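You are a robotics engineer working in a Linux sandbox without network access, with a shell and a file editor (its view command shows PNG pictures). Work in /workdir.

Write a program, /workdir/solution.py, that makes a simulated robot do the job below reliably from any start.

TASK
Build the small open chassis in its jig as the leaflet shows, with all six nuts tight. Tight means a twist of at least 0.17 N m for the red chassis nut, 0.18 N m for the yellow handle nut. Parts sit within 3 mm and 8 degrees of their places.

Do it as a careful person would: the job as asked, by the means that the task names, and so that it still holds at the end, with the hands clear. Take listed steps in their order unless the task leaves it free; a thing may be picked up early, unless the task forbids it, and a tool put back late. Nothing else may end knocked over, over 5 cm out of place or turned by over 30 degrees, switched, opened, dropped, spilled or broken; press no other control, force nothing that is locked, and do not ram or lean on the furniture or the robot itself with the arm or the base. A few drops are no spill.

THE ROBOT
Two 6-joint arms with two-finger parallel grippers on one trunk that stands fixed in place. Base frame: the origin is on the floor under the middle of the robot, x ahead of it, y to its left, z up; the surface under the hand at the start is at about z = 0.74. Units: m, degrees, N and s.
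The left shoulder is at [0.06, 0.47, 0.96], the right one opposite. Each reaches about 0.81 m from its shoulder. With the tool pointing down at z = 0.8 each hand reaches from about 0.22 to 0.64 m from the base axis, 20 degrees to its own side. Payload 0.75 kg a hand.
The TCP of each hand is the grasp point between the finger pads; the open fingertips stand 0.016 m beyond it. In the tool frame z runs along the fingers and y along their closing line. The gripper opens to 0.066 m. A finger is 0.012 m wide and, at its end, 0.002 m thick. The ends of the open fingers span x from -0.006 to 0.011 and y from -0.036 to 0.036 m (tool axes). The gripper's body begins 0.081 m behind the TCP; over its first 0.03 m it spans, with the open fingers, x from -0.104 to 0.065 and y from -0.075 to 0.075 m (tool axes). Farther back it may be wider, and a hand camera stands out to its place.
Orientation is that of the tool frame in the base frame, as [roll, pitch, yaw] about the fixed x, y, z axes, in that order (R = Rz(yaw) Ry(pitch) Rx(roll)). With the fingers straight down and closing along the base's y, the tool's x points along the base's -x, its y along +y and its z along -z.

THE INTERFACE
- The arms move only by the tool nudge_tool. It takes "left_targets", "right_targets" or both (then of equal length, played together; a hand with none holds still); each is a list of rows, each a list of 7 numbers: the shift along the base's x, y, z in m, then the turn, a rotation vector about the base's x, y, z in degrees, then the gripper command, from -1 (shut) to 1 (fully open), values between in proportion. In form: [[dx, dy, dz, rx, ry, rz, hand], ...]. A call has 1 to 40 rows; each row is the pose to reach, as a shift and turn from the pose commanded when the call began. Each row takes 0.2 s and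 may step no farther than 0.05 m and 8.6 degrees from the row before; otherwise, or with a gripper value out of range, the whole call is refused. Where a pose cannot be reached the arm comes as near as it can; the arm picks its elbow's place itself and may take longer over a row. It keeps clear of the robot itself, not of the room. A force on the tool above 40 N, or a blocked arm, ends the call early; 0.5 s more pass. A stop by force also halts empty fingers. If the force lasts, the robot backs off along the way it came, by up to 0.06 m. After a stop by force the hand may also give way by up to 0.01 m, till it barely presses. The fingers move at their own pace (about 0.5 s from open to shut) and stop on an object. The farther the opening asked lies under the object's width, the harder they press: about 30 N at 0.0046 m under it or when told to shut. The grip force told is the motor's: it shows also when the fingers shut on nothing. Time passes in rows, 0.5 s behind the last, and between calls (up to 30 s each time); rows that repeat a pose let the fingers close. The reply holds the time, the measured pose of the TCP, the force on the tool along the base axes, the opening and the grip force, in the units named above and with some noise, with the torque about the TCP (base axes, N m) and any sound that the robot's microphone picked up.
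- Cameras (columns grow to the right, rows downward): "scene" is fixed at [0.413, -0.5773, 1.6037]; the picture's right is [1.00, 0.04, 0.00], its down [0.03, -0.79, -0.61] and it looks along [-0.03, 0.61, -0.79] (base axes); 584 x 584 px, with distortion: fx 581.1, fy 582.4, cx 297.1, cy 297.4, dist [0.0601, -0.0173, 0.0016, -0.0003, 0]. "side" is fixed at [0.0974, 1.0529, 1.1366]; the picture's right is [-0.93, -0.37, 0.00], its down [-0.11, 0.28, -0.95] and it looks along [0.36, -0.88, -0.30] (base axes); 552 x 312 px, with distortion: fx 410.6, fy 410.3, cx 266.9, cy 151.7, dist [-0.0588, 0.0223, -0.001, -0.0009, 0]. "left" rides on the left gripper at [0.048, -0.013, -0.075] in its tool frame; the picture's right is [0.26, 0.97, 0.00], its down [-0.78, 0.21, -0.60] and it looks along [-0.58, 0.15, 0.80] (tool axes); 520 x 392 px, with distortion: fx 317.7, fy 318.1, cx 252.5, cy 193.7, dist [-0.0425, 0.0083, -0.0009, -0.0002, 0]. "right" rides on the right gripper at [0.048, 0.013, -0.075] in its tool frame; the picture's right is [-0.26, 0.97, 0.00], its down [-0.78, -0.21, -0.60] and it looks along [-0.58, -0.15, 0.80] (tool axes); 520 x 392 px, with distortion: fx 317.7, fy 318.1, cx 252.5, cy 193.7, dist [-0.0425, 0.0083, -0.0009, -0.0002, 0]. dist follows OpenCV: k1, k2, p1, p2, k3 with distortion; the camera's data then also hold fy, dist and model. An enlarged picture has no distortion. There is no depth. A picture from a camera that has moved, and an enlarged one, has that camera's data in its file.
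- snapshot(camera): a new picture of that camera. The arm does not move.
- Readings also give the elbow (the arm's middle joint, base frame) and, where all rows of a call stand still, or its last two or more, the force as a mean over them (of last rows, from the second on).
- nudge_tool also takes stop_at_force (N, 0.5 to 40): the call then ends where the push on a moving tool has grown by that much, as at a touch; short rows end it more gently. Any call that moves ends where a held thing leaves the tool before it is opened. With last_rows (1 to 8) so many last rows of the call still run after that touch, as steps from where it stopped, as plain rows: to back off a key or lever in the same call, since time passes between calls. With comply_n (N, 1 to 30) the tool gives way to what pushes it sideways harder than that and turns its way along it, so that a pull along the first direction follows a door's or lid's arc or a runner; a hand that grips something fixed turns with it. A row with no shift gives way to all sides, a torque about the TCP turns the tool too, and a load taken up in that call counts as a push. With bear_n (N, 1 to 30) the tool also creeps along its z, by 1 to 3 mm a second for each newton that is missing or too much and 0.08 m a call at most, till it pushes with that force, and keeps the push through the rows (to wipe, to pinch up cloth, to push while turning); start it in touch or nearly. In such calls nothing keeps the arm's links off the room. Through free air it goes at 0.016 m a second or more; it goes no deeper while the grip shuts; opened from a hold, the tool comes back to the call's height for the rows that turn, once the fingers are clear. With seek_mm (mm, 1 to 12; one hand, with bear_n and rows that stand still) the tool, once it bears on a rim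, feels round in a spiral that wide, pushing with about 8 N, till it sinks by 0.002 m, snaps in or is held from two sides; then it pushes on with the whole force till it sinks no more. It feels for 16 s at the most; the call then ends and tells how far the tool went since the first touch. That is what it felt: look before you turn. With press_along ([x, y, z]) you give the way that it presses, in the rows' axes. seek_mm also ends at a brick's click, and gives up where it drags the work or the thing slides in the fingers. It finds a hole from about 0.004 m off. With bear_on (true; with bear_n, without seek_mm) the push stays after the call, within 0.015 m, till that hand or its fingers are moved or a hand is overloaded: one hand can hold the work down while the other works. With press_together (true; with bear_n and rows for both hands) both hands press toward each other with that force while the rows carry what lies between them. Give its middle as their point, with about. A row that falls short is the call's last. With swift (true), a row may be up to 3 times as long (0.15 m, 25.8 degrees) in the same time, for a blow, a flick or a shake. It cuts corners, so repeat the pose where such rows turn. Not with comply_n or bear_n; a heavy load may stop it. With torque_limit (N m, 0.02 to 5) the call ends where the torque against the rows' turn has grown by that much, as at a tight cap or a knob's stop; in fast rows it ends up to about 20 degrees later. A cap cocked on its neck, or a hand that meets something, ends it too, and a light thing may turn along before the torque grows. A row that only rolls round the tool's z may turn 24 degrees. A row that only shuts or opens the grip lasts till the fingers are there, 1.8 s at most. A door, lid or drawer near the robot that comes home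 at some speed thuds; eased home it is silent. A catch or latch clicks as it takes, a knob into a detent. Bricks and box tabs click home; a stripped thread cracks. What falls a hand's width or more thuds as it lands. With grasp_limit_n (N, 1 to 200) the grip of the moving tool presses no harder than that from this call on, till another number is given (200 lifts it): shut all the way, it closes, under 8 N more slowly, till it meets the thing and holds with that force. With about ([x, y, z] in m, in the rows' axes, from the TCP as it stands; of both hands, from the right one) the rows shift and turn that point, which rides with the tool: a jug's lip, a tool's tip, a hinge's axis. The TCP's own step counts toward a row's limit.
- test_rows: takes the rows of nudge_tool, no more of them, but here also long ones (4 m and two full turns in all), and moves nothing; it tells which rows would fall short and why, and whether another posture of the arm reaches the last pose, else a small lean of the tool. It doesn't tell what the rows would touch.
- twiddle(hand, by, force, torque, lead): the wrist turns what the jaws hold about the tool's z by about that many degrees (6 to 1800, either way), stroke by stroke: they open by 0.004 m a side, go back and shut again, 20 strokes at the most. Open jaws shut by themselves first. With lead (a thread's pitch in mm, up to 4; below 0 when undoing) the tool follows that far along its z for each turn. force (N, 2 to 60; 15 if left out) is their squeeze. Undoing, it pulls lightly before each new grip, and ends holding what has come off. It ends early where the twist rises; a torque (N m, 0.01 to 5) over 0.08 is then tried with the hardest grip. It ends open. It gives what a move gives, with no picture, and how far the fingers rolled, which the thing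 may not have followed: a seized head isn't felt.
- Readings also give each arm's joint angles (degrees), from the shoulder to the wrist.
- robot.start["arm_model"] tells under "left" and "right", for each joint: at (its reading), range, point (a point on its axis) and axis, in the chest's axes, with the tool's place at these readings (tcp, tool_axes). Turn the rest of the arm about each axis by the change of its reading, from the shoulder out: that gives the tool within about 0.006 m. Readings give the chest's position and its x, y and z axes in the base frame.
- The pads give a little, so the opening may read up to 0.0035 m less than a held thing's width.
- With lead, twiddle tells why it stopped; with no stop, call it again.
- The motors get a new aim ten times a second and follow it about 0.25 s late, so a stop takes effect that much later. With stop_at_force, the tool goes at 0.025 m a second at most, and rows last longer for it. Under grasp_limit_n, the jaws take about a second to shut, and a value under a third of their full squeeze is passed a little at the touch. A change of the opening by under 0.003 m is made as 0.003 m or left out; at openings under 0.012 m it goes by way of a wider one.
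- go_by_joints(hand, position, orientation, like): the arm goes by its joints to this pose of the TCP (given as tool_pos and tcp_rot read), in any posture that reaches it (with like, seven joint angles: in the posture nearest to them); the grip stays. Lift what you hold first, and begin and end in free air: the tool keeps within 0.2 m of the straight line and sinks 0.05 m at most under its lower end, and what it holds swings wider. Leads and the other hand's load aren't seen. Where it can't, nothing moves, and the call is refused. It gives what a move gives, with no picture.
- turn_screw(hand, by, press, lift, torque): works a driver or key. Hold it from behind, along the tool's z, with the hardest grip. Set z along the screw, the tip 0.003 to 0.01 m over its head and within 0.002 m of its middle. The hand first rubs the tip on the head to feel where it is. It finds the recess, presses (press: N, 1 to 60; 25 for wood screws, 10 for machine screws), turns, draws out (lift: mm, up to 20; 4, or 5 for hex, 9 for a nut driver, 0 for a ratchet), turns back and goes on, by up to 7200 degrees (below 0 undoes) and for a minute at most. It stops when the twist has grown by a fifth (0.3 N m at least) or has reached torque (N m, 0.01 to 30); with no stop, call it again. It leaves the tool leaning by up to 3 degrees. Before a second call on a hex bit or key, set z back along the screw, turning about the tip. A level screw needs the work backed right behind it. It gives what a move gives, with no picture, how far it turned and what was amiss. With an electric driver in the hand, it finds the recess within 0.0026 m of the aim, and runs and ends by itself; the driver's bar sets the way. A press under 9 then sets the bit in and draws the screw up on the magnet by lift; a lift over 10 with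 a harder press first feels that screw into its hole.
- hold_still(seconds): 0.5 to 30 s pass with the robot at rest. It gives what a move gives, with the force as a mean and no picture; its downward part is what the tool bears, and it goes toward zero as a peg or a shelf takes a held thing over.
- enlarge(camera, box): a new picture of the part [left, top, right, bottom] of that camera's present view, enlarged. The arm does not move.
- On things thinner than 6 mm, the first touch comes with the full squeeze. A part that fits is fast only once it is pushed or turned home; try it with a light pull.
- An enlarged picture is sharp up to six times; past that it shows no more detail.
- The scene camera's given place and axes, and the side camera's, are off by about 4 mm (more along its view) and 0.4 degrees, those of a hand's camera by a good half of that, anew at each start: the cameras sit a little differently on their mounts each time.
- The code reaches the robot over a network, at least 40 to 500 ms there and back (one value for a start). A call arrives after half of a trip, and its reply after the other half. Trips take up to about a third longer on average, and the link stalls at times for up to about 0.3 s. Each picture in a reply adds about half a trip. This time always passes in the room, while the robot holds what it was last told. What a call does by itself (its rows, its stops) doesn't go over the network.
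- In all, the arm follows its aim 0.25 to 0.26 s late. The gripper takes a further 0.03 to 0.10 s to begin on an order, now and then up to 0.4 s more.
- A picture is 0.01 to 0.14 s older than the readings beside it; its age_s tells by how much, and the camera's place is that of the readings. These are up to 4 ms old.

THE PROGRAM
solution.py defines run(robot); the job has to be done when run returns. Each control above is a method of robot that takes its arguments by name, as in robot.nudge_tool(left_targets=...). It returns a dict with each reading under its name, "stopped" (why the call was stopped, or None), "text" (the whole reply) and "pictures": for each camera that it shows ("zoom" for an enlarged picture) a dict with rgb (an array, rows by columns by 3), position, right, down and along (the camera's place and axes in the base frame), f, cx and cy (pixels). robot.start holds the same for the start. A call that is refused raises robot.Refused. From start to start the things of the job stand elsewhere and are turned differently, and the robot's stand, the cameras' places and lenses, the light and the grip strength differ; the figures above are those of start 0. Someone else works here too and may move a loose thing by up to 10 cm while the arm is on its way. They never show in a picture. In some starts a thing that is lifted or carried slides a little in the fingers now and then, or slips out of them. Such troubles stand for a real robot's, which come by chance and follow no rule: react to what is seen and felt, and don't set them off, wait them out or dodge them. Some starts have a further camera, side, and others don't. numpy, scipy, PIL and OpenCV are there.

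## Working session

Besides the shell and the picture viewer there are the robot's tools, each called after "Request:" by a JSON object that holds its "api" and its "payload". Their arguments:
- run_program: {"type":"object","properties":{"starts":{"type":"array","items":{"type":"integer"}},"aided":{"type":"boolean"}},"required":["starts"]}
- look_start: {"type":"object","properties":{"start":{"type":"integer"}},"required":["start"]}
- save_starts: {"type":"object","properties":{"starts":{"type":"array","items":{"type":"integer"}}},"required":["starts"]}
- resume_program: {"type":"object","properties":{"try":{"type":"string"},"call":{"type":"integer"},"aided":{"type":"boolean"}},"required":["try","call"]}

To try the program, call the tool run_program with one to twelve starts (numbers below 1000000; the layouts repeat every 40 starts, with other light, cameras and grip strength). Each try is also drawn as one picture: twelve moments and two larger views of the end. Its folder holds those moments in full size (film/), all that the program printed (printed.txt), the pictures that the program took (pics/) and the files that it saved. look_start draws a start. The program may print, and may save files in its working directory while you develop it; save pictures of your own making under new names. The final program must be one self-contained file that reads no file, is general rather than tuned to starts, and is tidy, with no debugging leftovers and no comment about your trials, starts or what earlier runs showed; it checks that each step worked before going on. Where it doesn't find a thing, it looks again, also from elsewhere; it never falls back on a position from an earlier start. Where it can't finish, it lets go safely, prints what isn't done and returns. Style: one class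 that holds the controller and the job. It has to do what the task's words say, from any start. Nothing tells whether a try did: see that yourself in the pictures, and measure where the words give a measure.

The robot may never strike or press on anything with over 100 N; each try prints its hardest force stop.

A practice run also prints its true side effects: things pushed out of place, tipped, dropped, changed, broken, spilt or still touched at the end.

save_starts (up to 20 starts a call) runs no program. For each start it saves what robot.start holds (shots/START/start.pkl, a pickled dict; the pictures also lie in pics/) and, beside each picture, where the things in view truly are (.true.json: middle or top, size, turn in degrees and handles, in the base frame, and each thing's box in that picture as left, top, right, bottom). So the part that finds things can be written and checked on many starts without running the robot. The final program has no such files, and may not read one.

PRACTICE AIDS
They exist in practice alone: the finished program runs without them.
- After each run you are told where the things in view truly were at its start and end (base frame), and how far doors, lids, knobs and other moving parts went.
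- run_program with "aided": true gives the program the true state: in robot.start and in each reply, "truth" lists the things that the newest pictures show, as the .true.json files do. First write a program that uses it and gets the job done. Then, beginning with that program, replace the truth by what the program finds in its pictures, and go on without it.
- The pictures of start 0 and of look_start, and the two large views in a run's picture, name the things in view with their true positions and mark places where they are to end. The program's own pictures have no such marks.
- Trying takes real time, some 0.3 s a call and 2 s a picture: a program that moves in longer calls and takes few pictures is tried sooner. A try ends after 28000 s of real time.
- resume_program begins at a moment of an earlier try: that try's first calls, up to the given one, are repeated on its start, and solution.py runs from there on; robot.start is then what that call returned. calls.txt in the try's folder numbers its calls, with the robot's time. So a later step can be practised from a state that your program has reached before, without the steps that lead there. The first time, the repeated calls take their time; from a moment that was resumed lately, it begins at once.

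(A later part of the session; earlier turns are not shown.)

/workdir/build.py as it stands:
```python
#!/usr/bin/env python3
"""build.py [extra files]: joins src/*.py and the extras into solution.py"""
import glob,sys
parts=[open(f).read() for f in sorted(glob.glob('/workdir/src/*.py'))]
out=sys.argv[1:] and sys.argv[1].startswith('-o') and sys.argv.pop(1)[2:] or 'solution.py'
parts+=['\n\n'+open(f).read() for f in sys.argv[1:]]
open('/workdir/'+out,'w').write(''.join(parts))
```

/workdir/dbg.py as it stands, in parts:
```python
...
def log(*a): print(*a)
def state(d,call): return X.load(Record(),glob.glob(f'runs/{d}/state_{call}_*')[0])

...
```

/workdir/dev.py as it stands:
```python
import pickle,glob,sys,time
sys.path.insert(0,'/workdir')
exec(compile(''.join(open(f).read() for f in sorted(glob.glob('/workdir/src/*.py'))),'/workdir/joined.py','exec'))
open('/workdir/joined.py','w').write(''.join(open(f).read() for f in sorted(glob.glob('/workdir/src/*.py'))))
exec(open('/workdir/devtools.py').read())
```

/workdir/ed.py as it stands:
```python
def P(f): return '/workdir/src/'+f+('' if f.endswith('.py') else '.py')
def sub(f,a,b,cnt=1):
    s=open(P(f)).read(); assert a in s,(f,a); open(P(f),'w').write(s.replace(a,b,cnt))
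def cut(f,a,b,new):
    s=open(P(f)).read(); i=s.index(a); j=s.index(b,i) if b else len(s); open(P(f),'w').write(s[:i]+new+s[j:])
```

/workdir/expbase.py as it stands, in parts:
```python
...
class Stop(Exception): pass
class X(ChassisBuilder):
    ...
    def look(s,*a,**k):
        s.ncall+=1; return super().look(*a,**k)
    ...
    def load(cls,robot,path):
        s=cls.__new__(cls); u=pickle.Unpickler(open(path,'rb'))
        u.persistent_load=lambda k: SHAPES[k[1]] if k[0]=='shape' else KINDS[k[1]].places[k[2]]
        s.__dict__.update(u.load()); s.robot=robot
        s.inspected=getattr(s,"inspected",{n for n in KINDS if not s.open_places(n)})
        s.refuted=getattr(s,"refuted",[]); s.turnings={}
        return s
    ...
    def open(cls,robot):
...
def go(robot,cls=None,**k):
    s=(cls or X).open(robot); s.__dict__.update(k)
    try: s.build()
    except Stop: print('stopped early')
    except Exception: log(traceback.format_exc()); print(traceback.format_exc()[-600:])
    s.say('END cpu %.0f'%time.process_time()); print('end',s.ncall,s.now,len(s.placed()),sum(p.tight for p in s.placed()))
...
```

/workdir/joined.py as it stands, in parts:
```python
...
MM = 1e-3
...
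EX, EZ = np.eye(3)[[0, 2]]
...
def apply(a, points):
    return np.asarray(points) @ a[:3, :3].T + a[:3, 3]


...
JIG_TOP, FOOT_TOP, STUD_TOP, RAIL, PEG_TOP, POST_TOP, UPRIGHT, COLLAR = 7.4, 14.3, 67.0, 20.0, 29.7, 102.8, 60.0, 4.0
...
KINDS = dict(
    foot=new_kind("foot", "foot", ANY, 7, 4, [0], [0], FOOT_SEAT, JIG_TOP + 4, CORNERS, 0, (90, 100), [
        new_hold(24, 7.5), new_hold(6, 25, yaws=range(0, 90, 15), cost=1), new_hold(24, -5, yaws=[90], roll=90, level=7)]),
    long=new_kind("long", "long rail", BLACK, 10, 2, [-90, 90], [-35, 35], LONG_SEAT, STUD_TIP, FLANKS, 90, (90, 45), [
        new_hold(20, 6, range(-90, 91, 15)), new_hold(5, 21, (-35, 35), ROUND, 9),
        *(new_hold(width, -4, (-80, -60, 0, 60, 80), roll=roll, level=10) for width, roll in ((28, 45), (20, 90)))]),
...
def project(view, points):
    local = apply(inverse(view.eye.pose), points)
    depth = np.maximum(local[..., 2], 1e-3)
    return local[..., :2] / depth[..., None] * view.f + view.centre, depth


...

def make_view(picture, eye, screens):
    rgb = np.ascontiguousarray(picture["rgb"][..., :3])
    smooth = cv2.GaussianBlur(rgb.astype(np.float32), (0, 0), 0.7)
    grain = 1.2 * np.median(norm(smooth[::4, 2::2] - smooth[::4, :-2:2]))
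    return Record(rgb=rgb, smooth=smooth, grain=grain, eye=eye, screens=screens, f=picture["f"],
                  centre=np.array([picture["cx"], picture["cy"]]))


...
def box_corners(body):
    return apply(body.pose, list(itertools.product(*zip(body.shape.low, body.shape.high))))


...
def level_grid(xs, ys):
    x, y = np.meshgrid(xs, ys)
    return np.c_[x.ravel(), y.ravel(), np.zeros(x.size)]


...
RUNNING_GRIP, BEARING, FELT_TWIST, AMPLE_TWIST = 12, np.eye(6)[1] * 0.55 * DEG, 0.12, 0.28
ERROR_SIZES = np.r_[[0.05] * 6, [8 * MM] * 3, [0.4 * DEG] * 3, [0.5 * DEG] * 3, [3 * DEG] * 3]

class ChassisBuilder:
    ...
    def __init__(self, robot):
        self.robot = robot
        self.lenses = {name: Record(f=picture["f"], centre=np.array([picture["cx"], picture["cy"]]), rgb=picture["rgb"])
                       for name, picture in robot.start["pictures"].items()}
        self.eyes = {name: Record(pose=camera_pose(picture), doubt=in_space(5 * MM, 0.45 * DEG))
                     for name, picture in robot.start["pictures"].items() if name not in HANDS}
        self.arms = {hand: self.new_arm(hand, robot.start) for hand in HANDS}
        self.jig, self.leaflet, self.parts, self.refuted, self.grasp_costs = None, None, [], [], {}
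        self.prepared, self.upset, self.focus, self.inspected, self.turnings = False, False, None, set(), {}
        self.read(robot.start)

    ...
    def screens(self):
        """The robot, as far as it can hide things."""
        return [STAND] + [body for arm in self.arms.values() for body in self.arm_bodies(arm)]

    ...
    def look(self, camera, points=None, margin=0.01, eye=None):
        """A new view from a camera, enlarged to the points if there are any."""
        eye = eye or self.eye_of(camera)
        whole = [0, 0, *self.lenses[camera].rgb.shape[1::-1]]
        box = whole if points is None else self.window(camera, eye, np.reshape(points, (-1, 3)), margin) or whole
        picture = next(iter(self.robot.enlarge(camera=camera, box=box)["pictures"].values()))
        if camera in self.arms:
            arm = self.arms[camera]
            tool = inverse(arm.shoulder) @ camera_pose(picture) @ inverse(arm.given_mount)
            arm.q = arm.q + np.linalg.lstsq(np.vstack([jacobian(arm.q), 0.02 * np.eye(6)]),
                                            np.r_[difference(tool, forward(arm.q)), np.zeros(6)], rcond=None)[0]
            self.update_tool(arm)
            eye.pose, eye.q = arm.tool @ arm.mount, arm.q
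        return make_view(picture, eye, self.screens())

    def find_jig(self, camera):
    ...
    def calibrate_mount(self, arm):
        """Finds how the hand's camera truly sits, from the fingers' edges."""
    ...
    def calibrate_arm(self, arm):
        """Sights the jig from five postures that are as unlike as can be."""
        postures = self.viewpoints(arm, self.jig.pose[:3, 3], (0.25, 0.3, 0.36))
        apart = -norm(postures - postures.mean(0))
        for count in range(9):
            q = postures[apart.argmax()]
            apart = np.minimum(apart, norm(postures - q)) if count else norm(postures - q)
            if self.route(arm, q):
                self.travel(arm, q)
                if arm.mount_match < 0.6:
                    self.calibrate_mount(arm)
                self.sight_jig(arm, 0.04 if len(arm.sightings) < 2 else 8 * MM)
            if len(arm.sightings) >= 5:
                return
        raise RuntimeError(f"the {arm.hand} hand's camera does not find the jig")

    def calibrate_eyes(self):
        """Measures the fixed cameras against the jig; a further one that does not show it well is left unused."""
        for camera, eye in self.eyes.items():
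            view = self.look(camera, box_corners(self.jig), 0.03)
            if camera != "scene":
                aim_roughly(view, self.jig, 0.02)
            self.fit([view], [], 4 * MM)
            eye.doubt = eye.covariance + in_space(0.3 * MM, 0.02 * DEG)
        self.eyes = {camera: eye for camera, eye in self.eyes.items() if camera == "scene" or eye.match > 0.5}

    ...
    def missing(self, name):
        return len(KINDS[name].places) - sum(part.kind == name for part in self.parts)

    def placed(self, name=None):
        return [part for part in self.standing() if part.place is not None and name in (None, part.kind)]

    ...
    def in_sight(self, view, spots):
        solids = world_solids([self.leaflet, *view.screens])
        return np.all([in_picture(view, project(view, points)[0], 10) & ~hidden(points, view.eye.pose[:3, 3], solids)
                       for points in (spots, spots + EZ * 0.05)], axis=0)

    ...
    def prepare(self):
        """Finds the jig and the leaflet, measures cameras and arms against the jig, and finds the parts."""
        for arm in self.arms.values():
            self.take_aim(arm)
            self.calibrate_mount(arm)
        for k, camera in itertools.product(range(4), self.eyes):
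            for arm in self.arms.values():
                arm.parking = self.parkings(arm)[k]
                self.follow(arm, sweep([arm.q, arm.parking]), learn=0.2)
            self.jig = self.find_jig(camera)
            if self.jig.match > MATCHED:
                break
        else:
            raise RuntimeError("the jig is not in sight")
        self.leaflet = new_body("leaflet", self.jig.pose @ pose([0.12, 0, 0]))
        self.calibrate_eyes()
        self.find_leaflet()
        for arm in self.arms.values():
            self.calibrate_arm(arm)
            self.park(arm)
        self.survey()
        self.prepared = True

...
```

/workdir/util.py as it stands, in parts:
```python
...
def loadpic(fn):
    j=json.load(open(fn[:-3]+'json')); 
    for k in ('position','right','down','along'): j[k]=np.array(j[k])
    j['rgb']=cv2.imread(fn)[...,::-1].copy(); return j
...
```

Request:
{"api": "run_program", "payload": {"starts": [315,321,325,329,332,336,340,344,348,359]}}

```text
start 315: the program ran to its end; ended at 3677 s after 2156 calls; force stops 0; side effects: none; picture: runs/047_start315/film.png
truly, at the start (base frame, m): chassis foot middle [0.329, 0.001, 0.773], turned 77.0 degrees; chassis foot middle [0.573, 0.292, 0.773], turned -64.0 degrees; chassis foot middle [0.302, 0.161, 0.773], turned 115.0 degrees; chassis foot middle [0.302, -0.201, 0.773], turned 161.0 degrees; long black rail middle [0.482, 0.222, 0.755], turned -7.0 degrees; black cross rail middle [0.548, 0.348, 0.791], turned -6.0 degrees; silver upright middle [0.389, 0.36, 0.77], turned -45.0 degrees; blue board carrier middle [0.389, -0.243, 0.748], turned -94.0 degrees; long black rail middle [0.427, 0.275, 0.755], turned -2.0 degrees; black cross rail middle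 [0.627, 0.398, 0.791], turned -6.0 degrees; silver upright middle [0.323, 0.367, 0.77], turned -81.0 degrees; blue board carrier middle [0.626, -0.337, 0.748], turned 132.0 degrees; orange carrying handle middle [0.476, -0.129, 0.758], turned 8.0 degrees; red chassis nut middle [0.45, -0.375, 0.747], turned -66.0 degrees; red chassis nut middle [0.585, -0.224, 0.747], turned 139.0 degrees; red chassis nut middle [0.448, -0.256, 0.747], turned 132.0 degrees
truly, at the end (base frame, m): chassis foot middle [0.54, -0.04, 0.781], turned 89.0 degrees; chassis foot middle [0.42, 0.14, 0.781], turned -2.0 degrees; chassis foot middle [0.54, 0.14, 0.781], turned 178.0 degrees; chassis foot middle [0.42, -0.04, 0.781], turned 178.0 degrees; long black rail middle [0.54, 0.05, 0.778], turned -89.0 degrees; black cross rail middle [0.48, 0.14, 0.834], turned 0.0 degrees; silver upright middle [0.48, -0.041, 0.833], turned 0.0 degrees; blue board carrier middle [0.48, 0.084, 0.791], turned 0.0 degrees; long black rail middle [0.421, 0.049, 0.778], turned -90.0 degrees; black cross rail middle [0.48, -0.041, 0.834], turned -180.0 degrees; silver upright middle [0.481, 0.139, 0.833], turned -89.0 degrees; blue board carrier middle [0.481, 0.015, 0.791], turned -180.0 degrees; orange carrying handle middle [0.481, 0.05, 0.881], turned 90.0 degrees; red chassis nut middle [0.42, -0.04, 0.81], turned -59.0 degrees; red chassis nut middle [0.54, -0.04, 0.81], turned 147.0 degrees; red chassis nut middle [0.54, 0.14, 0.81], turned 147.0 degrees
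Setback: the foot has left the right hand
The chassis is built and its six nuts are tight.

start 321: the program ran to its end; ended at 3561 s after 1938 calls; force stops 0; side effects: none; picture: runs/047_start321/film.png
truly, at the start (base frame, m): chassis foot middle [0.307, 0.385, 0.773], turned -105.0 degrees; chassis foot middle [0.318, -0.036, 0.773], turned 148.0 degrees; chassis foot middle [0.315, 0.193, 0.773], turned 136.0 degrees; chassis foot middle [0.372, 0.023, 0.773], turned -156.0 degrees; long black rail middle [0.434, 0.33, 0.755], turned -171.0 degrees; black cross rail middle [0.49, 0.46, 0.791], turned -2.0 degrees; silver upright middle [0.566, 0.591, 0.77], turned 69.0 degrees; blue board carrier middle [0.491, -0.119, 0.748], turned -2.0 degrees; long black rail middle [0.457, 0.393, 0.755], turned -174.0 degrees; black cross rail middle [0.599, 0.526, 0.791], turned 8.0 degrees; silver upright middle [0.384, 0.469, 0.77], turned -13.0 degrees; blue board carrier middle [0.366, -0.147, 0.748], turned 97.0 degrees; orange carrying handle middle [0.461, -0.031, 0.758], turned 6.0 degrees; red chassis nut middle [0.477, -0.257, 0.747], turned 15.0 degrees; red chassis nut middle [0.302, -0.222, 0.747], turned -143.0 degrees; red chassis nut middle [0.318, -0.154, 0.747], turned 100.0 degrees
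truly, at the end (base frame, m): chassis foot middle [0.54, 0.24, 0.781], turned -92.0 degrees; chassis foot middle [0.54, 0.06, 0.781], turned -179.0 degrees; chassis foot middle [0.42, 0.06, 0.781], turned 88.0 degrees; chassis foot middle [0.42, 0.24, 0.781], turned 178.0 degrees; long black rail middle [0.419, 0.15, 0.778], turned 90.0 degrees; black cross rail middle [0.48, 0.24, 0.834], turned 0.0 degrees; silver upright middle [0.48, 0.06, 0.833], turned 90.0 degrees; blue board carrier middle [0.48, 0.184, 0.791], turned 180.0 degrees; long black rail middle [0.539, 0.15, 0.778], turned 90.0 degrees; black cross rail middle [0.48, 0.061, 0.834], turned 0.0 degrees; silver upright middle [0.48, 0.24, 0.833], turned 0.0 degrees; blue board carrier middle [0.48, 0.114, 0.791], turned 180.0 degrees; orange carrying handle middle [0.481, 0.15, 0.881], turned -90.0 degrees; red chassis nut middle [0.42, 0.06, 0.81], turned 12.0 degrees; red chassis nut middle [0.54, 0.24, 0.81], turned -116.0 degrees; red chassis nut middle [0.54, 0.06, 0.81], turned 98.0 degrees
The chassis is built and its six nuts are tight.

start 325: the program ran to its end; ended at 3157 s after 1988 calls; force stops 0; side effects: none; picture: runs/047_start325/film.png
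truly, at the start (base frame, m): chassis foot middle [0.339, 0.255, 0.773], turned -128.0 degrees; chassis foot middle [0.303, 0.367, 0.773], turned 149.0 degrees; chassis foot middle [0.388, -0.235, 0.773], turned -70.0 degrees; chassis foot middle [0.363, 0.152, 0.773], turned 52.0 degrees; long black rail middle [0.463, 0.323, 0.755], turned 0.0 degrees; black cross rail middle [0.45, 0.453, 0.791], turned -5.0 degrees; silver upright middle [0.293, 0.449, 0.77], turned -67.0 degrees; blue board carrier middle [0.482, -0.106, 0.748], turned -5.0 degrees; long black rail middle [0.504, 0.392, 0.755], turned 1.0 degrees; black cross rail middle [0.47, 0.501, 0.791], turned -1.0 degrees; silver upright middle [0.485, 0.583, 0.77], turned 55.0 degrees; blue board carrier middle [0.666, -0.202, 0.748], turned 87.0 degrees; orange carrying handle middle [0.402, -0.037, 0.758], turned -17.0 degrees; red chassis nut middle [0.368, -0.131, 0.747], turned -22.0 degrees; red chassis nut middle [0.31, -0.158, 0.747], turned -123.0 degrees; red chassis nut middle [0.502, -0.254, 0.747], turned -176.0 degrees
truly, at the end (base frame, m): chassis foot middle [0.42, 0.06, 0.781], turned -92.0 degrees; chassis foot middle [0.54, 0.24, 0.781], turned 178.0 degrees; chassis foot middle [0.42, 0.24, 0.781], turned -1.0 degrees; chassis foot middle [0.54, 0.06, 0.781], turned 88.0 degrees; long black rail middle [0.54, 0.149, 0.778], turned -90.0 degrees; black cross rail middle [0.479, 0.06, 0.834], turned 0.0 degrees; silver upright middle [0.48, 0.24, 0.833], turned -89.0 degrees; blue board carrier middle [0.48, 0.114, 0.791], turned 180.0 degrees; long black rail middle [0.42, 0.15, 0.778], turned -90.0 degrees; black cross rail middle [0.48, 0.239, 0.834], turned 0.0 degrees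; silver upright middle [0.48, 0.059, 0.833], turned 0.0 degrees; blue board carrier middle [0.481, 0.184, 0.791], turned -180.0 degrees; orange carrying handle middle [0.48, 0.149, 0.881], turned -90.0 degrees; red chassis nut middle [0.54, 0.06, 0.81], turned -31.0 degrees; red chassis nut middle [0.54, 0.24, 0.81], turned -144.0 degrees; red chassis nut middle [0.42, 0.06, 0.81], turned -161.0 degrees
Setback: the right hand's camera does not find the jig
Setback: stopped in row 5 (left hand): the held thing left the tool; the commanded pose is now the measured one
The chassis is built and its six nuts are tight.

start 329: the program ran to its end; ended at 3654 s after 2059 calls; force stops 0; side effects: none; picture: runs/047_start329/film.png
truly, at the start (base frame, m): chassis foot middle [0.468, -0.226, 0.773], turned -128.0 degrees; chassis foot middle [0.345, 0.106, 0.773], turned 36.0 degrees; chassis foot middle [0.439, -0.17, 0.773], turned -19.0 degrees; chassis foot middle [0.395, -0.268, 0.773], turned -12.0 degrees; long black rail middle [0.468, 0.219, 0.755], turned 12.0 degrees; black cross rail middle [0.553, 0.342, 0.791], turned -7.0 degrees; silver upright middle [0.303, 0.165, 0.77], turned -31.0 degrees; blue board carrier middle [0.633, -0.38, 0.748], turned 177.0 degrees; long black rail middle [0.44, 0.288, 0.755], turned 1.0 degrees; black cross rail middle [0.566, 0.415, 0.791], turned -23.0 degrees; silver upright middle [0.342, 0.448, 0.77], turned 30.0 degrees; blue board carrier middle [0.573, -0.231, 0.748], turned -129.0 degrees; orange carrying handle middle [0.443, -0.109, 0.758], turned 2.0 degrees; red chassis nut middle [0.359, -0.413, 0.747], turned 84.0 degrees; red chassis nut middle [0.501, -0.352, 0.747],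 turned 14.0 degrees; red chassis nut middle [0.35, -0.233, 0.747], turned 159.0 degrees
truly, at the end (base frame, m): chassis foot middle [0.42, 0.14, 0.781], turned -2.0 degrees; chassis foot middle [0.54, 0.14, 0.781], turned 89.0 degrees; chassis foot middle [0.54, -0.04, 0.781], turned -1.0 degrees; chassis foot middle [0.42, -0.04, 0.781], turned -2.0 degrees; long black rail middle [0.54, 0.05, 0.778], turned -90.0 degrees; black cross rail middle [0.48, 0.14, 0.834], turned -1.0 degrees; silver upright middle [0.48, -0.04, 0.833], turned -90.0 degrees; blue board carrier middle [0.48, 0.015, 0.791], turned -180.0 degrees; long black rail middle [0.42, 0.05, 0.778], turned -90.0 degrees; black cross rail middle [0.48, -0.04, 0.834], turned 0.0 degrees; silver upright middle [0.48, 0.14, 0.833], turned 0.0 degrees; blue board carrier middle [0.48, 0.085, 0.791], turned 0.0 degrees; orange carrying handle middle [0.48, 0.05, 0.881], turned 90.0 degrees; red chassis nut middle [0.42, -0.04, 0.81], turned 81.0 degrees; red chassis nut middle [0.54, -0.04, 0.81], turned 15.0 degrees; red chassis nut middle [0.42, 0.14, 0.81], turned -118.0 degrees
Setback: stopped in row 4 (right hand): the held thing left the tool; the commanded pose is now the measured one
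Setback: the foot has left the left hand
Setback: the hand's camera does not see the red nut
The chassis is built and its six nuts are tight.

start 332: the program ran to its end; ended at 4519 s after 2523 calls; force stops 0; side effects: none; picture: runs/047_start332/film.png
truly, at the start (base frame, m): chassis foot middle [0.347, 0.054, 0.773], turned 24.0 degrees; chassis foot middle [0.494, -0.125, 0.773], turned 40.0 degrees; chassis foot middle [0.344, -0.201, 0.773], turned -118.0 degrees; chassis foot middle [0.346, -0.063, 0.773], turned 67.0 degrees; long black rail middle [0.512, 0.262, 0.755], turned -5.0 degrees; black cross rail middle [0.477, 0.395, 0.791], turned -10.0 degrees; silver upright middle [0.361, 0.525, 0.77], turned -91.0 degrees; blue board carrier middle [0.687, -0.205, 0.748], turned 81.0 degrees; long black rail middle [0.473, 0.326, 0.755], turned -8.0 degrees; black cross rail middle [0.517, 0.473, 0.791], turned -11.0 degrees; silver upright middle [0.641, 0.36, 0.77], turned 40.0 degrees; blue board carrier middle [0.509, -0.24, 0.748], turned -93.0 degrees; orange carrying handle middle [0.509, -0.076, 0.758], turned -3.0 degrees; red chassis nut middle [0.414, -0.241, 0.747], turned 92.0 degrees; red chassis nut middle [0.491, -0.391, 0.747], turned 153.0 degrees; red chassis nut middle [0.45, -0.183, 0.747], turned 138.0 degrees
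truly, at the end (base frame, m): chassis foot middle [0.47, 0.01, 0.781], turned -2.0 degrees; chassis foot middle [0.47, 0.19, 0.781], turned 88.0 degrees; chassis foot middle [0.59, 0.19, 0.781], turned -92.0 degrees; chassis foot middle [0.59, 0.01, 0.781], turned 88.0 degrees; long black rail middle [0.59, 0.099, 0.778], turned -90.0 degrees; black cross rail middle [0.53, 0.19, 0.834], turned 0.0 degrees; silver upright middle [0.53, 0.189, 0.833], turned -90.0 degrees; blue board carrier middle [0.53, 0.135, 0.791], turned 180.0 degrees; long black rail middle [0.47, 0.101, 0.778], turned -90.0 degrees; black cross rail middle [0.531, 0.01, 0.834], turned -1.0 degrees; silver upright middle [0.531, 0.01, 0.833], turned 90.0 degrees; blue board carrier middle [0.531, 0.065, 0.791], turned 0.0 degrees; orange carrying handle middle [0.531, 0.099, 0.881], turned 90.0 degrees; red chassis nut middle [0.59, 0.19, 0.81], turned 103.0 degrees; red chassis nut middle [0.47, 0.01, 0.81], turned 164.0 degrees; red chassis nut middle [0.59, 0.01, 0.81], turned -162.0 degrees
Setback: the cameras do not see the red nut where it should be
Setback: the right hand is held up on its way
The chassis is built and its six nuts are tight.

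start 336: the program ran to its end; ended at 3378 s after 1847 calls; force stops 0; side effects: none; picture: runs/047_start336/film.png
truly, at the start (base frame, m): chassis foot middle [0.252, 0.395, 0.773], turned -59.0 degrees; chassis foot middle [0.305, 0.225, 0.773], turned -66.0 degrees; chassis foot middle [0.277, -0.189, 0.773], turned 127.0 degrees; chassis foot middle [0.243, -0.075, 0.773], turned 64.0 degrees; long black rail middle [0.384, 0.285, 0.755], turned 0.0 degrees; black cross rail middle [0.492, 0.399, 0.791], turned -9.0 degrees; silver upright middle [0.377, 0.523, 0.77], turned 28.0 degrees; blue board carrier middle [0.437, -0.134, 0.748], turned 4.0 degrees; long black rail middle [0.318, 0.339, 0.755], turned -173.0 degrees; black cross rail middle [0.543, 0.467, 0.791], turned -13.0 degrees; silver upright middle [0.258, 0.515, 0.77], turned -20.0 degrees; blue board carrier middle [0.482, -0.208, 0.748], turned 2.0 degrees; orange carrying handle middle [0.405, -0.056, 0.758], turned -14.0 degrees; red chassis nut middle [0.332, -0.182, 0.747], turned -31.0 degrees; red chassis nut middle [0.389, -0.257, 0.747], turned -39.0 degrees; red chassis nut middle [0.276, -0.314, 0.747], turned -77.0 degrees
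truly, at the end (base frame, m): chassis foot middle [0.49, 0.19, 0.781], turned -91.0 degrees; chassis foot middle [0.49, 0.01, 0.781], turned -90.0 degrees; chassis foot middle [0.37, 0.01, 0.781], turned 178.0 degrees; chassis foot middle [0.37, 0.19, 0.781], turned 178.0 degrees; long black rail middle [0.489, 0.099, 0.778], turned -90.0 degrees; black cross rail middle [0.43, 0.009, 0.834], turned 0.0 degrees; silver upright middle [0.43, 0.009, 0.833], turned -90.0 degrees; blue board carrier middle [0.43, 0.064, 0.791], turned 0.0 degrees; long black rail middle [0.37, 0.099, 0.778], turned 90.0 degrees; black cross rail middle [0.43, 0.189, 0.834], turned 0.0 degrees; silver upright middle [0.43, 0.189, 0.833], turned 0.0 degrees; blue board carrier middle [0.43, 0.133, 0.791], turned 180.0 degrees; orange carrying handle middle [0.431, 0.098, 0.881], turned -90.0 degrees; red chassis nut middle [0.49, 0.01, 0.81], turned 0.0 degrees; red chassis nut middle [0.49, 0.19, 0.81], turned 3.0 degrees; red chassis nut middle [0.37, 0.01, 0.81], turned -78.0 degrees
The chassis is built and its six nuts are tight.

start 340: the program ran to its end; ended at 2400 s after 1550 calls; force stops 0; side effects: none; picture: runs/047_start340/film.png
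truly, at the start (base frame, m): chassis foot middle [0.233, 0.184, 0.773], turned 26.0 degrees; chassis foot middle [0.252, 0.323, 0.773], turned -146.0 degrees; chassis foot middle [0.244, -0.032, 0.773], turned -180.0 degrees; chassis foot middle [0.205, -0.108, 0.773], turned 146.0 degrees; long black rail middle [0.327, 0.229, 0.755], turned 0.0 degrees; black cross rail middle [0.464, 0.347, 0.791], turned -13.0 degrees; silver upright middle [0.22, 0.069, 0.77], turned -168.0 degrees; blue board carrier middle [0.389, -0.184, 0.748], turned -10.0 degrees; long black rail middle [0.404, 0.288, 0.755], turned 1.0 degrees; black cross rail middle [0.373, 0.423, 0.791], turned 1.0 degrees; silver upright middle [0.374, 0.542, 0.77], turned 128.0 degrees; blue board carrier middle [0.388, -0.254, 0.748], turned 16.0 degrees; orange carrying handle middle [0.366, -0.121, 0.758], turned -8.0 degrees; red chassis nut middle [0.618, -0.234, 0.747], turned 115.0 degrees; red chassis nut middle [0.244, -0.206, 0.747], turned -33.0 degrees; red chassis nut middle [0.501, -0.339, 0.747], turned -19.0 degrees
truly, at the end (base frame, m): chassis foot middle [0.32, -0.04, 0.781], turned 88.0 degrees; chassis foot middle [0.44, 0.14, 0.781], turned 178.0 degrees; chassis foot middle [0.44, -0.04, 0.781], turned 89.0 degrees; long black rail middle [0.32, 0.05, 0.778], turned -90.0 degrees; black cross rail middle [0.381, -0.039, 0.834], turned 0.0 degrees; silver upright middle [0.381, 0.139, 0.833], turned -179.0 degrees; blue board carrier middle [0.38, 0.085, 0.791], turned 0.0 degrees; long black rail middle [0.44, 0.051, 0.778], turned -90.0 degrees; black cross rail middle [0.38, 0.14, 0.834], turned 0.0 degrees; silver upright middle [0.381, -0.04, 0.833], turned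 0.0 degrees; blue board carrier middle [0.38, 0.016, 0.791], turned 0.0 degrees; orange carrying handle middle [0.381, 0.051, 0.881], turned 90.0 degrees; red chassis nut middle [0.44, 0.14, 0.81], turned 88.0 degrees; red chassis nut middle [0.32, 0.14, 0.81], turned -105.0 degrees; red chassis nut middle [0.44, -0.04, 0.81], turned -19.0 degrees; red chassis nut middle [0.32, -0.04, 0.81], turned 61.0 degrees
The chassis is built and its six nuts are tight.

start 344: the program ran to its end; ended at 2247 s after 896 calls; force stops 0; side effects: none; picture: runs/047_start344/film.png
truly, at the start (base frame, m): chassis foot middle [0.26, -0.11, 0.773], turned 119.0 degrees; chassis foot middle [0.275, 0.073, 0.773], turned -48.0 degrees; chassis foot middle [0.279, -0.055, 0.773], turned 80.0 degrees; chassis foot middle [0.371, -0.358, 0.773], turned -158.0 degrees; long black rail middle [0.422, 0.252, 0.755], turned -174.0 degrees; black cross rail middle [0.413, 0.333, 0.791], turned 1.0 degrees; silver upright middle [0.229, 0.229, 0.77], turned -121.0 degrees; blue board carrier middle [0.396, -0.169, 0.748], turned -172.0 degrees; long black rail middle [0.386, 0.495, 0.755], turned 18.0 degrees; black cross rail middle [0.533, 0.419, 0.791], turned 1.0 degrees; silver upright middle [0.249, 0.167, 0.77], turned 61.0 degrees; blue board carrier middle [0.363, -0.458, 0.748], turned 0.0 degrees; orange carrying handle middle [0.425, -0.108, 0.758], turned 7.0 degrees; red chassis nut middle [0.511, -0.215, 0.747], turned 151.0 degrees; red chassis nut middle [0.309, -0.227, 0.747], turned -90.0 degrees; red chassis nut middle [0.263, -0.22, 0.747], turned 116.0 degrees
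truly, at the end (base frame, m): chassis foot middle [0.26, -0.11, 0.773], turned 119.0 degrees; chassis foot middle [0.275, 0.073, 0.773], turned -48.0 degrees; chassis foot middle [0.279, -0.055, 0.773], turned 80.0 degrees; chassis foot middle [0.371, -0.358, 0.773], turned -158.0 degrees; long black rail middle [0.422, 0.252, 0.755], turned -174.0 degrees; black cross rail middle [0.413, 0.333, 0.791], turned 1.0 degrees; silver upright middle [0.229, 0.229, 0.77], turned -121.0 degrees; blue board carrier middle [0.396, -0.169, 0.748], turned -172.0 degrees; long black rail middle [0.386, 0.495, 0.755], turned 18.0 degrees; black cross rail middle [0.533, 0.419, 0.791], turned 1.0 degrees; silver upright middle [0.249, 0.167, 0.77], turned 61.0 degrees; blue board carrier middle [0.363, -0.458, 0.748], turned 0.0 degrees; orange carrying handle middle [0.425, -0.108, 0.758], turned 7.0 degrees; red chassis nut middle [0.511, -0.215, 0.747], turned 151.0 degrees; red chassis nut middle [0.309, -0.227, 0.747], turned -90.0 degrees; red chassis nut middle [0.263, -0.22, 0.747], turned 116.0 degrees
Setback: the right hand's camera does not find the jig
Setback: the right hand's camera does not find the jig
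Setback: the right hand's camera does not find the jig
Setback: the right hand's camera does not find the jig
Setback: the right hand's camera does not find the jig
Setback: the right hand's camera does not find the jig
Setback: the right hand's camera does not find the jig
Setback: the right hand's camera does not find the jig
Setback: the right hand's camera does not find the jig
Setback: the right hand's camera does not find the jig
Setback: the right hand's camera does not find the jig
Setback: the right hand's camera does not find the jig
Setback: the right hand's camera does not find the jig
Setback: the right hand's camera does not find the jig
Setback: the right hand's camera does not find the jig
Setback: the right hand's camera does not find the jig
Setback: the right hand's camera does not find the jig
Setback: the right hand's camera does not find the jig
Setback: the right hand's camera does not find the jig
Setback: the right hand's camera does not find the jig
Setback: the right hand's camera does not find the jig
Setback: the right hand's camera does not find the jig
Setback: the right hand's camera does not find the jig
Setback: the right hand's camera does not find the jig
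Not done: 4 x foot not in place; 2 x long rail not in place; 2 x cross rail not in place; 4 x red nut not in place; 2 x board carrier not in place; 2 x upright not in place; 1 x handle not in place; 2 x yellow nut not in place

start 348: the program ran to its end; ended at 2907 s after 1929 calls; force stops 0; side effects: none; picture: runs/047_start348/film.png
truly, at the start (base frame, m): chassis foot middle [0.409, 0.565, 0.773], turned -48.0 degrees; chassis foot middle [0.293, 0.166, 0.773], turned 98.0 degrees; chassis foot middle [0.274, 0.047, 0.773], turned 123.0 degrees; chassis foot middle [0.318, -0.209, 0.773], turned 51.0 degrees; long black rail middle [0.401, 0.25, 0.755], turned 178.0 degrees; black cross rail middle [0.453, 0.4, 0.791], turned -3.0 degrees; silver upright middle [0.262, 0.428, 0.77], turned -163.0 degrees; blue board carrier middle [0.455, -0.088, 0.748], turned 12.0 degrees; long black rail middle [0.343, 0.342, 0.755], turned -173.0 degrees; black cross rail middle [0.478, 0.464, 0.791], turned -4.0 degrees; silver upright middle [0.331, 0.524, 0.77], turned 107.0 degrees; blue board carrier middle [0.497, -0.167, 0.748], turned 6.0 degrees; orange carrying handle middle [0.295, -0.363, 0.758], turned 60.0 degrees; red chassis nut middle [0.267, -0.025, 0.747], turned 66.0 degrees; red chassis nut middle [0.496, -0.252, 0.747], turned 110.0 degrees; red chassis nut middle [0.381, -0.149, 0.747], turned 91.0 degrees
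truly, at the end (base frame, m): chassis foot middle [0.49, 0.19, 0.781], turned -92.0 degrees; chassis foot middle [0.37, 0.01, 0.781], turned 88.0 degrees; chassis foot middle [0.49, 0.01, 0.781], turned 179.0 degrees; chassis foot middle [0.37, 0.19, 0.781], turned 88.0 degrees; long black rail middle [0.489, 0.099, 0.778], turned 90.0 degrees; black cross rail middle [0.43, 0.01, 0.834], turned 0.0 degrees; silver upright middle [0.43, 0.01, 0.833], turned -180.0 degrees; blue board carrier middle [0.43, 0.065, 0.791], turned 0.0 degrees; long black rail middle [0.369, 0.099, 0.778], turned 90.0 degrees; black cross rail middle [0.43, 0.189, 0.834], turned 0.0 degrees; silver upright middle [0.43, 0.189, 0.833], turned 90.0 degrees; blue board carrier middle [0.43, 0.134, 0.791], turned 179.0 degrees; orange carrying handle middle [0.431, 0.1, 0.881], turned 90.0 degrees; red chassis nut middle [0.49, 0.01, 0.81], turned 76.0 degrees; red chassis nut middle [0.37, 0.01, 0.81], turned 134.0 degrees; red chassis nut middle [0.49, 0.19, 0.81], turned 81.0 degrees
Setback: the hand's camera does not see the long rail
The chassis is built and its six nuts are tight.

start 359: the program ran to its end; ended at 3654 s after 2359 calls; force stops 0; side effects: none; picture: runs/047_start359/film.png
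truly, at the start (base frame, m): chassis foot middle [0.368, 0.056, 0.773], turned -12.0 degrees; chassis foot middle [0.606, 0.142, 0.773], turned -9.0 degrees; chassis foot middle [0.373, -0.368, 0.773], turned -140.0 degrees; chassis foot middle [0.373, -0.181, 0.773], turned 176.0 degrees; long black rail middle [0.51, 0.187, 0.755], turned -1.0 degrees; black cross rail middle [0.55, 0.291, 0.791], turned -2.0 degrees; silver upright middle [0.516, 0.396, 0.77], turned -98.0 degrees; blue board carrier middle [0.411, -0.227, 0.748], turned -2.0 degrees; long black rail middle [0.506, 0.244, 0.755], turned -2.0 degrees; black cross rail middle [0.62, 0.333, 0.791], turned -3.0 degrees; silver upright middle [0.457, 0.442, 0.77], turned 87.0 degrees; blue board carrier middle [0.562, -0.29, 0.748], turned -23.0 degrees; orange carrying handle middle [0.511, -0.163, 0.758], turned 5.0 degrees; red chassis nut middle [0.674, -0.425, 0.747], turned -21.0 degrees; red chassis nut middle [0.503, -0.419, 0.747], turned 28.0 degrees; red chassis nut middle [0.361, -0.098, 0.747], turned -52.0 degrees
truly, at the end (base frame, m): chassis foot middle [0.59, 0.09, 0.781], turned -1.0 degrees; chassis foot middle [0.47, 0.09, 0.781], turned -2.0 degrees; chassis foot middle [0.47, -0.09, 0.781], turned 178.0 degrees; chassis foot middle [0.59, -0.09, 0.781], turned 178.0 degrees; long black rail middle [0.589, -0.001, 0.778], turned -90.0 degrees; black cross rail middle [0.53, 0.09, 0.834], turned -1.0 degrees; silver upright middle [0.53, 0.089, 0.833], turned 0.0 degrees; blue board carrier middle [0.53, -0.035, 0.791], turned 0.0 degrees; long black rail middle [0.469, -0.001, 0.778], turned -90.0 degrees; black cross rail middle [0.53, -0.091, 0.834], turned -180.0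 degrees; silver upright middle [0.531, -0.09, 0.833], turned -1.0 degrees; blue board carrier middle [0.53, 0.035, 0.791], turned 0.0 degrees; orange carrying handle middle [0.53, 0.0, 0.881], turned 90.0 degrees; red chassis nut middle [0.59, -0.09, 0.81], turned 8.0 degrees; red chassis nut middle [0.47, 0.09, 0.81], turned 115.0 degrees; red chassis nut middle [0.59, 0.09, 0.81], turned -69.0 degrees
Setback: the hand's camera does not see the long rail
The chassis is built and its six nuts are tight.
```

```bash
cd /workdir; cp solution.py solution_047.py; cp -r src src_047; ls runs/047_start344/pics | grep png | wc -l; python3 - <<'EOF'
import glob,json,cv2,numpy as np
P=sorted(glob.glob('runs/047_start344/pics/*_zoom.png'),key=lambda f:int(f.split('/')[-1].split('_')[0]))
T=[]
for f in P[:30]:
    j=json.load(open(f[:-4]+'.json')); im=cv2.resize(cv2.imread(f),(260,196)); cv2.putText(im,f.split('/')[-1][:3]+' %.2f'%j['position'][1],(4,16),0,0.5,(0,0,255),2); T.append(im)
while len(T)%6: T.append(T[0]*0)
cv2.imwrite('pics/t344.png',np.vstack([np.hstack(T[k:k+6]) for k in range(0,len(T),6)])); print([f.split('/')[-1][:3] for f in P])
EOF
```

```text
440
['002', '004', '010', '011', '012', '013', '014', '015', '019', '022', '025', '028', '031', '038', '041', '044', '046', '049', '051', '054', '056', '059', '061', '063', '068', '069', '070', '071', '072', '073', '077', '084', '086', '089', '091', '094', '096', '099', '101', '103', '105', '108', '112', '114', '115', '116', '117', '118', '122', '128', '130', '132', '135', '137', '139', '142', '144', '146', '148', '150', '155', '156', '157', '158', '159', '160', '163', '169', '171', '174', '176', '178', '180', '183', '185', '187', '189', '191', '196', '197', '198', '199', '200', '201', '204', '210', '212', '215', '217',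 '219', '221', '223', '226', '228', '230', '232', '236', '237', '238', '239', '240', '241', '245', '250', '253', '255', '257', '259', '261', '263', '266', '268', '270', '272', '276', '277', '278', '279', '280', '281', '285', '290', '292', '295', '297', '299', '301', '303', '305', '307', '309', '311', '316', '317', '318', '319', '320', '321', '324', '329', '332', '334', '336', '338', '340', '342', '344', '346', '348', '351', '355', '356', '357', '358', '359', '360', '363', '369', '371', '373', '375', '377', '379', '381', '383', '385', '388', '390', '394', '395', '396', '397', '398', '399', '402', '408', '410', '412', '414', '416', '418', '420', '422', '424', '426', '428', '433', '434', '435', '436', '437', '438', '441', '446', '448', '450', '453', '455', '457', '459', '461', '463', '465', '467', '471', '472', '473', '474', '475', '476', '480', '485', '487', '489', '491', '493', '495', '497', '500', '502', '504', '506', '510', '511', '512', '513', '514', '515', '518', '523', '525', '528', '530', '532', '534', '536', '538', '540', '542', '544', '548', '549', '550', '551', '552', '553', '556', '562', '564', '566', '568', '570', '572', '574', '576', '578', '580', '582', '587', '588', '589', '590', '591', '592', '595', '600', '602', '604', '606', '608', '610', '612', '615', '617', '619', '621', '625', '626', '627', '628', '629', '630', '633', '638', '640', '642', '644', '647', '649', '651', '653', '655', '657', '659', '663', '664', '665', '666', '667', '668', '671', '676', '678', '681', '683', '685', '687', '689', '691', '693', '695', '697', '701', '702', '703', '704', '705', '706', '709', '714', '717', '719', '721', '723', '725', '727', '729', '731', '733', '735', '739', '740', '741', '742', '743', '744', '747', '752', '755', '757', '759', '761', '763', '765', '767', '769', '771',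 '773', '777', '778', '779', '780', '781', '782', '785', '790', '792', '795', '797', '799', '801', '803', '805', '807', '809', '811', '815', '816', '817', '818', '819', '820', '823', '828', '830', '832', '834', '837', '839', '841', '843', '845', '847', '849', '853', '854', '855', '856', '857', '858', '861', '866', '868', '870', '872', '874', '876', '878', '881', '883', '885', '887', '891', '892', '893', '894', '895', '896', '899', '904', '906', '908', '910', '912', '914', '916', '918', '920', '922', '924', '929', '930', '931', '932', '933', '934', '937', '942', '944', '946', '948', '950', '952', '954', '956', '958']
```

View /workdir/pics/t344.png

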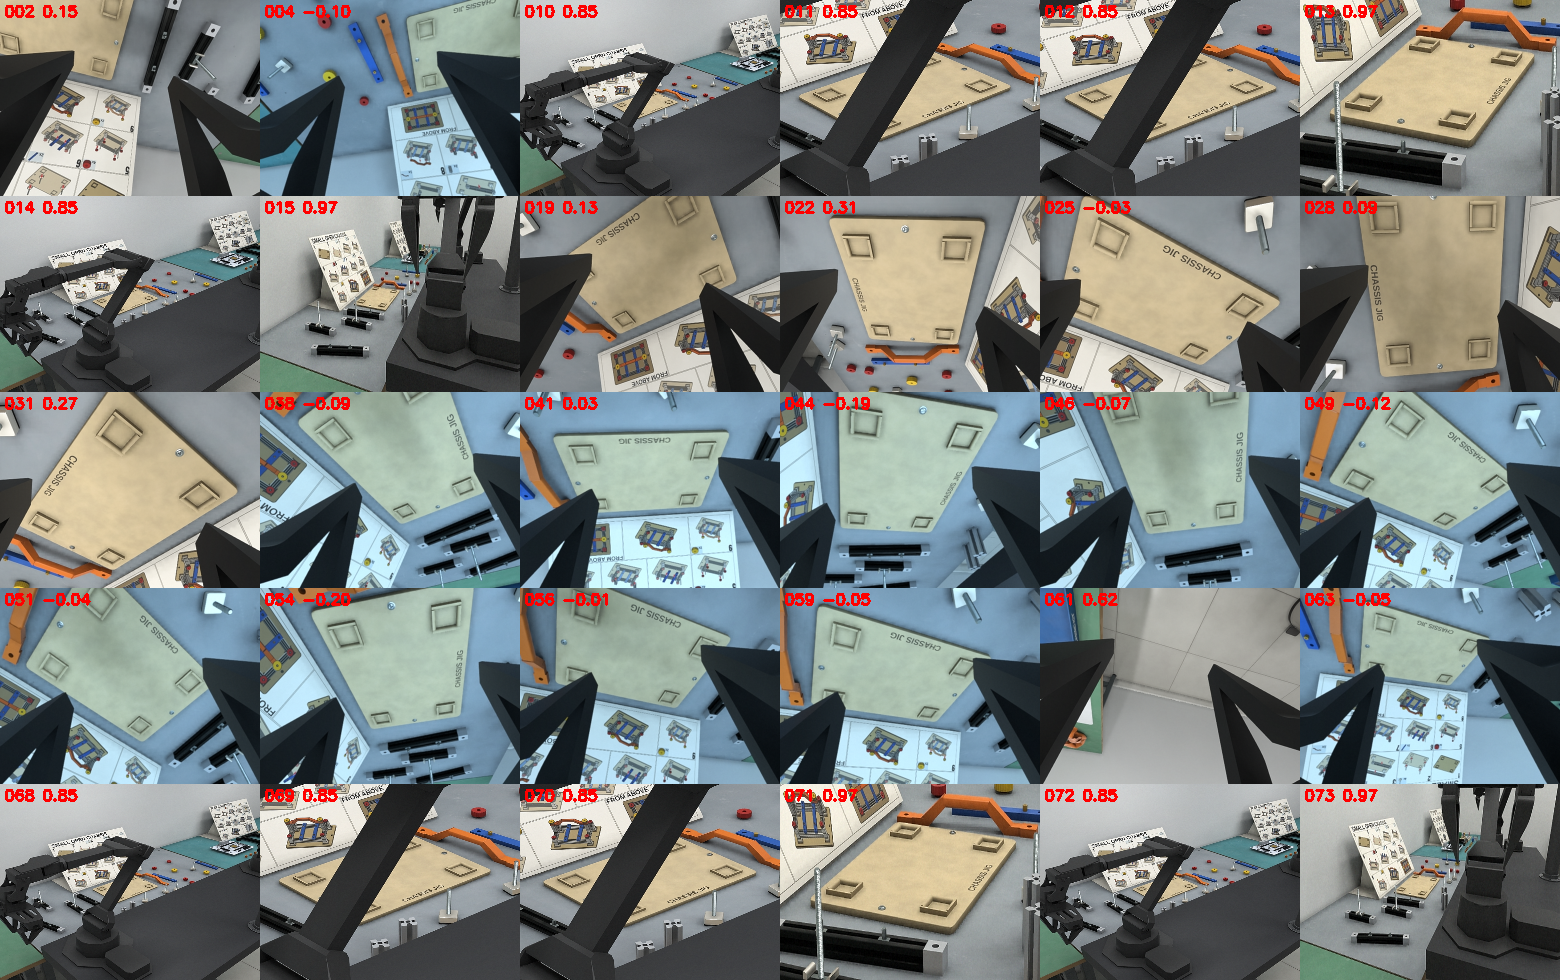

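```bash
cd /workdir && cat > y5.py <<'EOF'
from dbg import *
import json,collections
from multiprocessing import Pool
def one(d):
    P=sorted(glob.glob(d+'/pics/*_zoom.png'),key=lambda f:int(f.split('/')[-1].split('_')[0]))[2:19]
    C=collections.defaultdict(list)
    for n,f in enumerate(P):
        p=loadpic(f); im=p['rgb'][...,:3].astype(float); h,w=im.shape[:2]
        if n in(0,1,4,5): continue
        key='scene' if n==2 else 'side' if n==3 else 'left' if n in(7,8,9) else 'right' if n in (13,14,15) else None
        c=im[int(h*.35):int(h*.55):4,int(w*.4):int(w*.6):4].reshape(-1,3); c=c[c.max(1)>70]
        if key and len(c): C[key].append(np.median(c,0))
    return [(d[5:],k,np.median(v,0)) for k,v in C.items()]
R=sum(Pool(2).map(one,sorted(glob.glob('runs/04[01237]_*')+glob.glob('runs/038_*'))),[])
L=np.array([np.log([c[0]/c[1],c[2]/c[1]]) for _,_,c in R]); print(len(R)); print(np.percentile(L,[2,10,25,50,75,90,98],axis=0).T.round(2))
m=np.median(L,0)
for k in np.argsort(-np.abs(L-m).max(1))[:22]: print(R[k][0],R[k][1],R[k][2].round(),(L[k]-m).round(2))
EOF
OMP_NUM_THREADS=1 timeout 100 python3 y5.py
```

```text
240
[[-0.03  0.03  0.06  0.09  0.11  0.13  0.15]
 [-0.3  -0.27 -0.25 -0.22 -0.19 -0.16 -0.03]]
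043_start279 right [151. 157. 165.] [-0.13  0.27]
043_start247 right [169. 170. 172.] [-0.09  0.24]
043_start275 right [161. 157. 157.] [-0.06  0.22]
043_start253 side [144. 159. 156.] [-0.19  0.21]
047_start344 right [177. 199. 182.] [-0.21  0.14]
043_start250 side [136. 144. 141.] [-0.15  0.2 ]
043_start256 right [158. 153. 148.] [-0.06  0.19]
043_start250 right [134. 137. 132.] [-0.11  0.19]
041_start66 side [255. 255. 244.] [-0.09  0.18]
040_start66 side [255. 255. 244.] [-0.09  0.18]
043_start256 side [157. 162. 154.] [-0.12  0.17]
043_start247 side [166. 173. 163.] [-0.13  0.17]
043_start253 right [170. 146. 136.] [0.06 0.15]
043_start241 right [156. 158. 146.] [-0.1   0.15]
043_start244 right [136. 133. 122.] [-0.07  0.14]
043_start244 scene [202. 179. 128.] [ 0.03 -0.11]
042_start39 scene [190. 187. 165.] [-0.07  0.1 ]
038_start25 side [173. 163. 143.] [-0.03  0.09]
041_start70 right [193. 162. 118.] [ 0.09 -0.09]
043_start244 side [197. 175. 128.] [ 0.03 -0.09]
038_start22 scene [202. 176. 129.] [ 0.05 -0.09]
038_start22 left [215. 192. 141.] [ 0.03 -0.08]
```

```bash
cd /workdir && python3 - <<'EOF'
from ed import *
sub('d_vision','''def make_view(picture, eye, screens):
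    rgb = np.ascontiguousarray(picture["rgb"][..., :3])
    smooth = cv2.GaussianBlur(rgb.astype(np.float32), (0, 0), 0.7)
''','''def make_view(picture, eye, screens, gains=1):
    rgb = np.minimum(picture["rgb"][..., :3] * np.float32(gains), 255)
    smooth = cv2.GaussianBlur(np.ascontiguousarray(rgb, np.float32), (0, 0), 0.7)
''')
sub('f1_motion','''Record(f=picture["f"], centre=np.array([picture["cx"], picture["cy"]]), rgb=picture["rgb"])''','''Record(f=picture["f"], centre=np.array([picture["cx"], picture["cy"]]), rgb=picture["rgb"], gains=1)''')
sub('f2_seeing','''        return make_view(picture, eye, self.screens())
''','''        return make_view(picture, eye, self.screens(), self.lenses[camera].gains)

    def balance(self, camera):
        """Takes a strong colour cast out of a camera's further pictures, going by the colour of the jig's wood."""
        self.lenses[camera].gains = 1
        view = self.look(camera, box_corners(self.jig), 0.03)
        spots = apply(self.jig.pose, (level_grid(range(-40, 41, 8), range(-64, 65, 8)) + EZ * JIG_TOP) * MM)
        pixels = project(view, spots[self.in_sight(view, spots)])[0].astype(int)
        colours = view.smooth[pixels[:, 1], pixels[:, 0]]
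        colours = colours[((colours > 50) & (colours < 250)).all(1)]
        if len(colours) > len(spots) / 3:
            cast = np.median(colours / colours[:, 1:2], 0) / WOOD_HUE
            self.lenses[camera].gains = np.clip(np.clip(cast, 0.95, 1.05) / cast, 0.75, 1.33)
''')
sub('f1_motion','''ERROR_SIZES =''','''WOOD_HUE, TINTS = np.array([1.09, 1, 0.8]), np.array([[1, 1, 1], [1.2, 1, 0.85], [0.85, 1, 1.2]])
ERROR_SIZES =''')
sub('f2_seeing','''                    self.calibrate_mount(arm)
                self.sight_jig''','''                    self.calibrate_mount(arm)
                if not arm.sightings:
                    self.balance(arm.hand)
                self.sight_jig''')
sub('f2_seeing','''        for camera, eye in self.eyes.items():
            view = self.look(camera, box_corners(self.jig), 0.03)
''','''        for camera, eye in self.eyes.items():
            self.balance(camera)
            view = self.look(camera, box_corners(self.jig), 0.03)
''')
sub('f6_job','''        for k, camera in itertools.product(range(4), self.eyes):
''','''        for tint, k, camera in itertools.product(TINTS, range(4), self.eyes):
            self.lenses[camera].gains = tint
''')
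EOF
grep -n "\.rgb" src/*.py devtools.py | cut -c1-140
cat > e21.py <<'EOF'
class B(X):
    save=False
    def dump(s): pass
    def balance(s,c):
        super().balance(c); print(c,np.round(s.lenses[c].gains,2),end='; ')
    def sight_jig(s,a,d):
        n=len(a.sightings); super().sight_jig(a,d); print(a.hand[0]+'+-'[n==len(a.sightings)],end=' ')
    def prepare(s):
        super().prepare(); print('eyes',list(s.eyes),'missing',{n:s.missing(n) for n in KINDS if s.missing(n)})
    def next_step(s):
        if len(s.placed())>=2: raise Stop()
        return super().next_step()
def run(robot):
    go(robot,B,MAXSET=2,TMAX=380)
EOF
cat > y6.py <<'EOF'
from dbg import *
s=state('046_start247',sorted(int(f.split('_')[-3]) for f in glob.glob('runs/046_start247/state_*'))[0])
P=sorted(glob.glob('runs/046_start247/pics/*_zoom.png'),key=lambda f:int(f.split('/')[-1].split('_')[0]))
for g in ([1,1,1],[0.8,1,1.15],[0,0,0]):
    p=loadpic(P[3]); p['rgb']=np.clip(p['rgb'][...,:3]*g,0,255).astype(np.uint8)
    s.robot=Record(enlarge=lambda **k: dict(pictures=dict(zoom=p)))
    s.balance('scene'); v=s.look('scene'); print(s.lenses['scene'].gains,v.smooth.dtype,v.rgb.dtype)
s.in_sight=lambda v,p: np.zeros(len(p),bool); s.balance('scene'); print(s.lenses['scene'].gains)
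EOF
OMP_NUM_THREADS=1 timeout 60 python3 y6.py && python3 build.py devtools.py expbase.py e21.py && python3 -c "import solution" && echo ok
```

```text
src/d_vision.py:12:    size = np.array(view.rgb.shape[1::-1])
src/d_vision2.py:27:    height, width = view.rgb.shape[:2]
src/f2_seeing.py:25:        size = np.array(lens.rgb.shape[1::-1])
src/f2_seeing.py:38:        whole = [0, 0, *self.lenses[camera].rgb.shape[1::-1]]
src/f2b_survey.py:129:            view = Record(eye=eye, f=lens.f, centre=lens.centre, rgb=lens.rgb, screens=self.arm_bodies(arm, q, FULL_GA
devtools.py:12:    im=cv2.resize(view.rgb,None,fx=k,fy=k,interpolation=cv2.INTER_CUBIC)
[1. 1. 1.] float32 float32
[1.21 1.   0.92] float32 float32
1 float32 float32
1
ok
```

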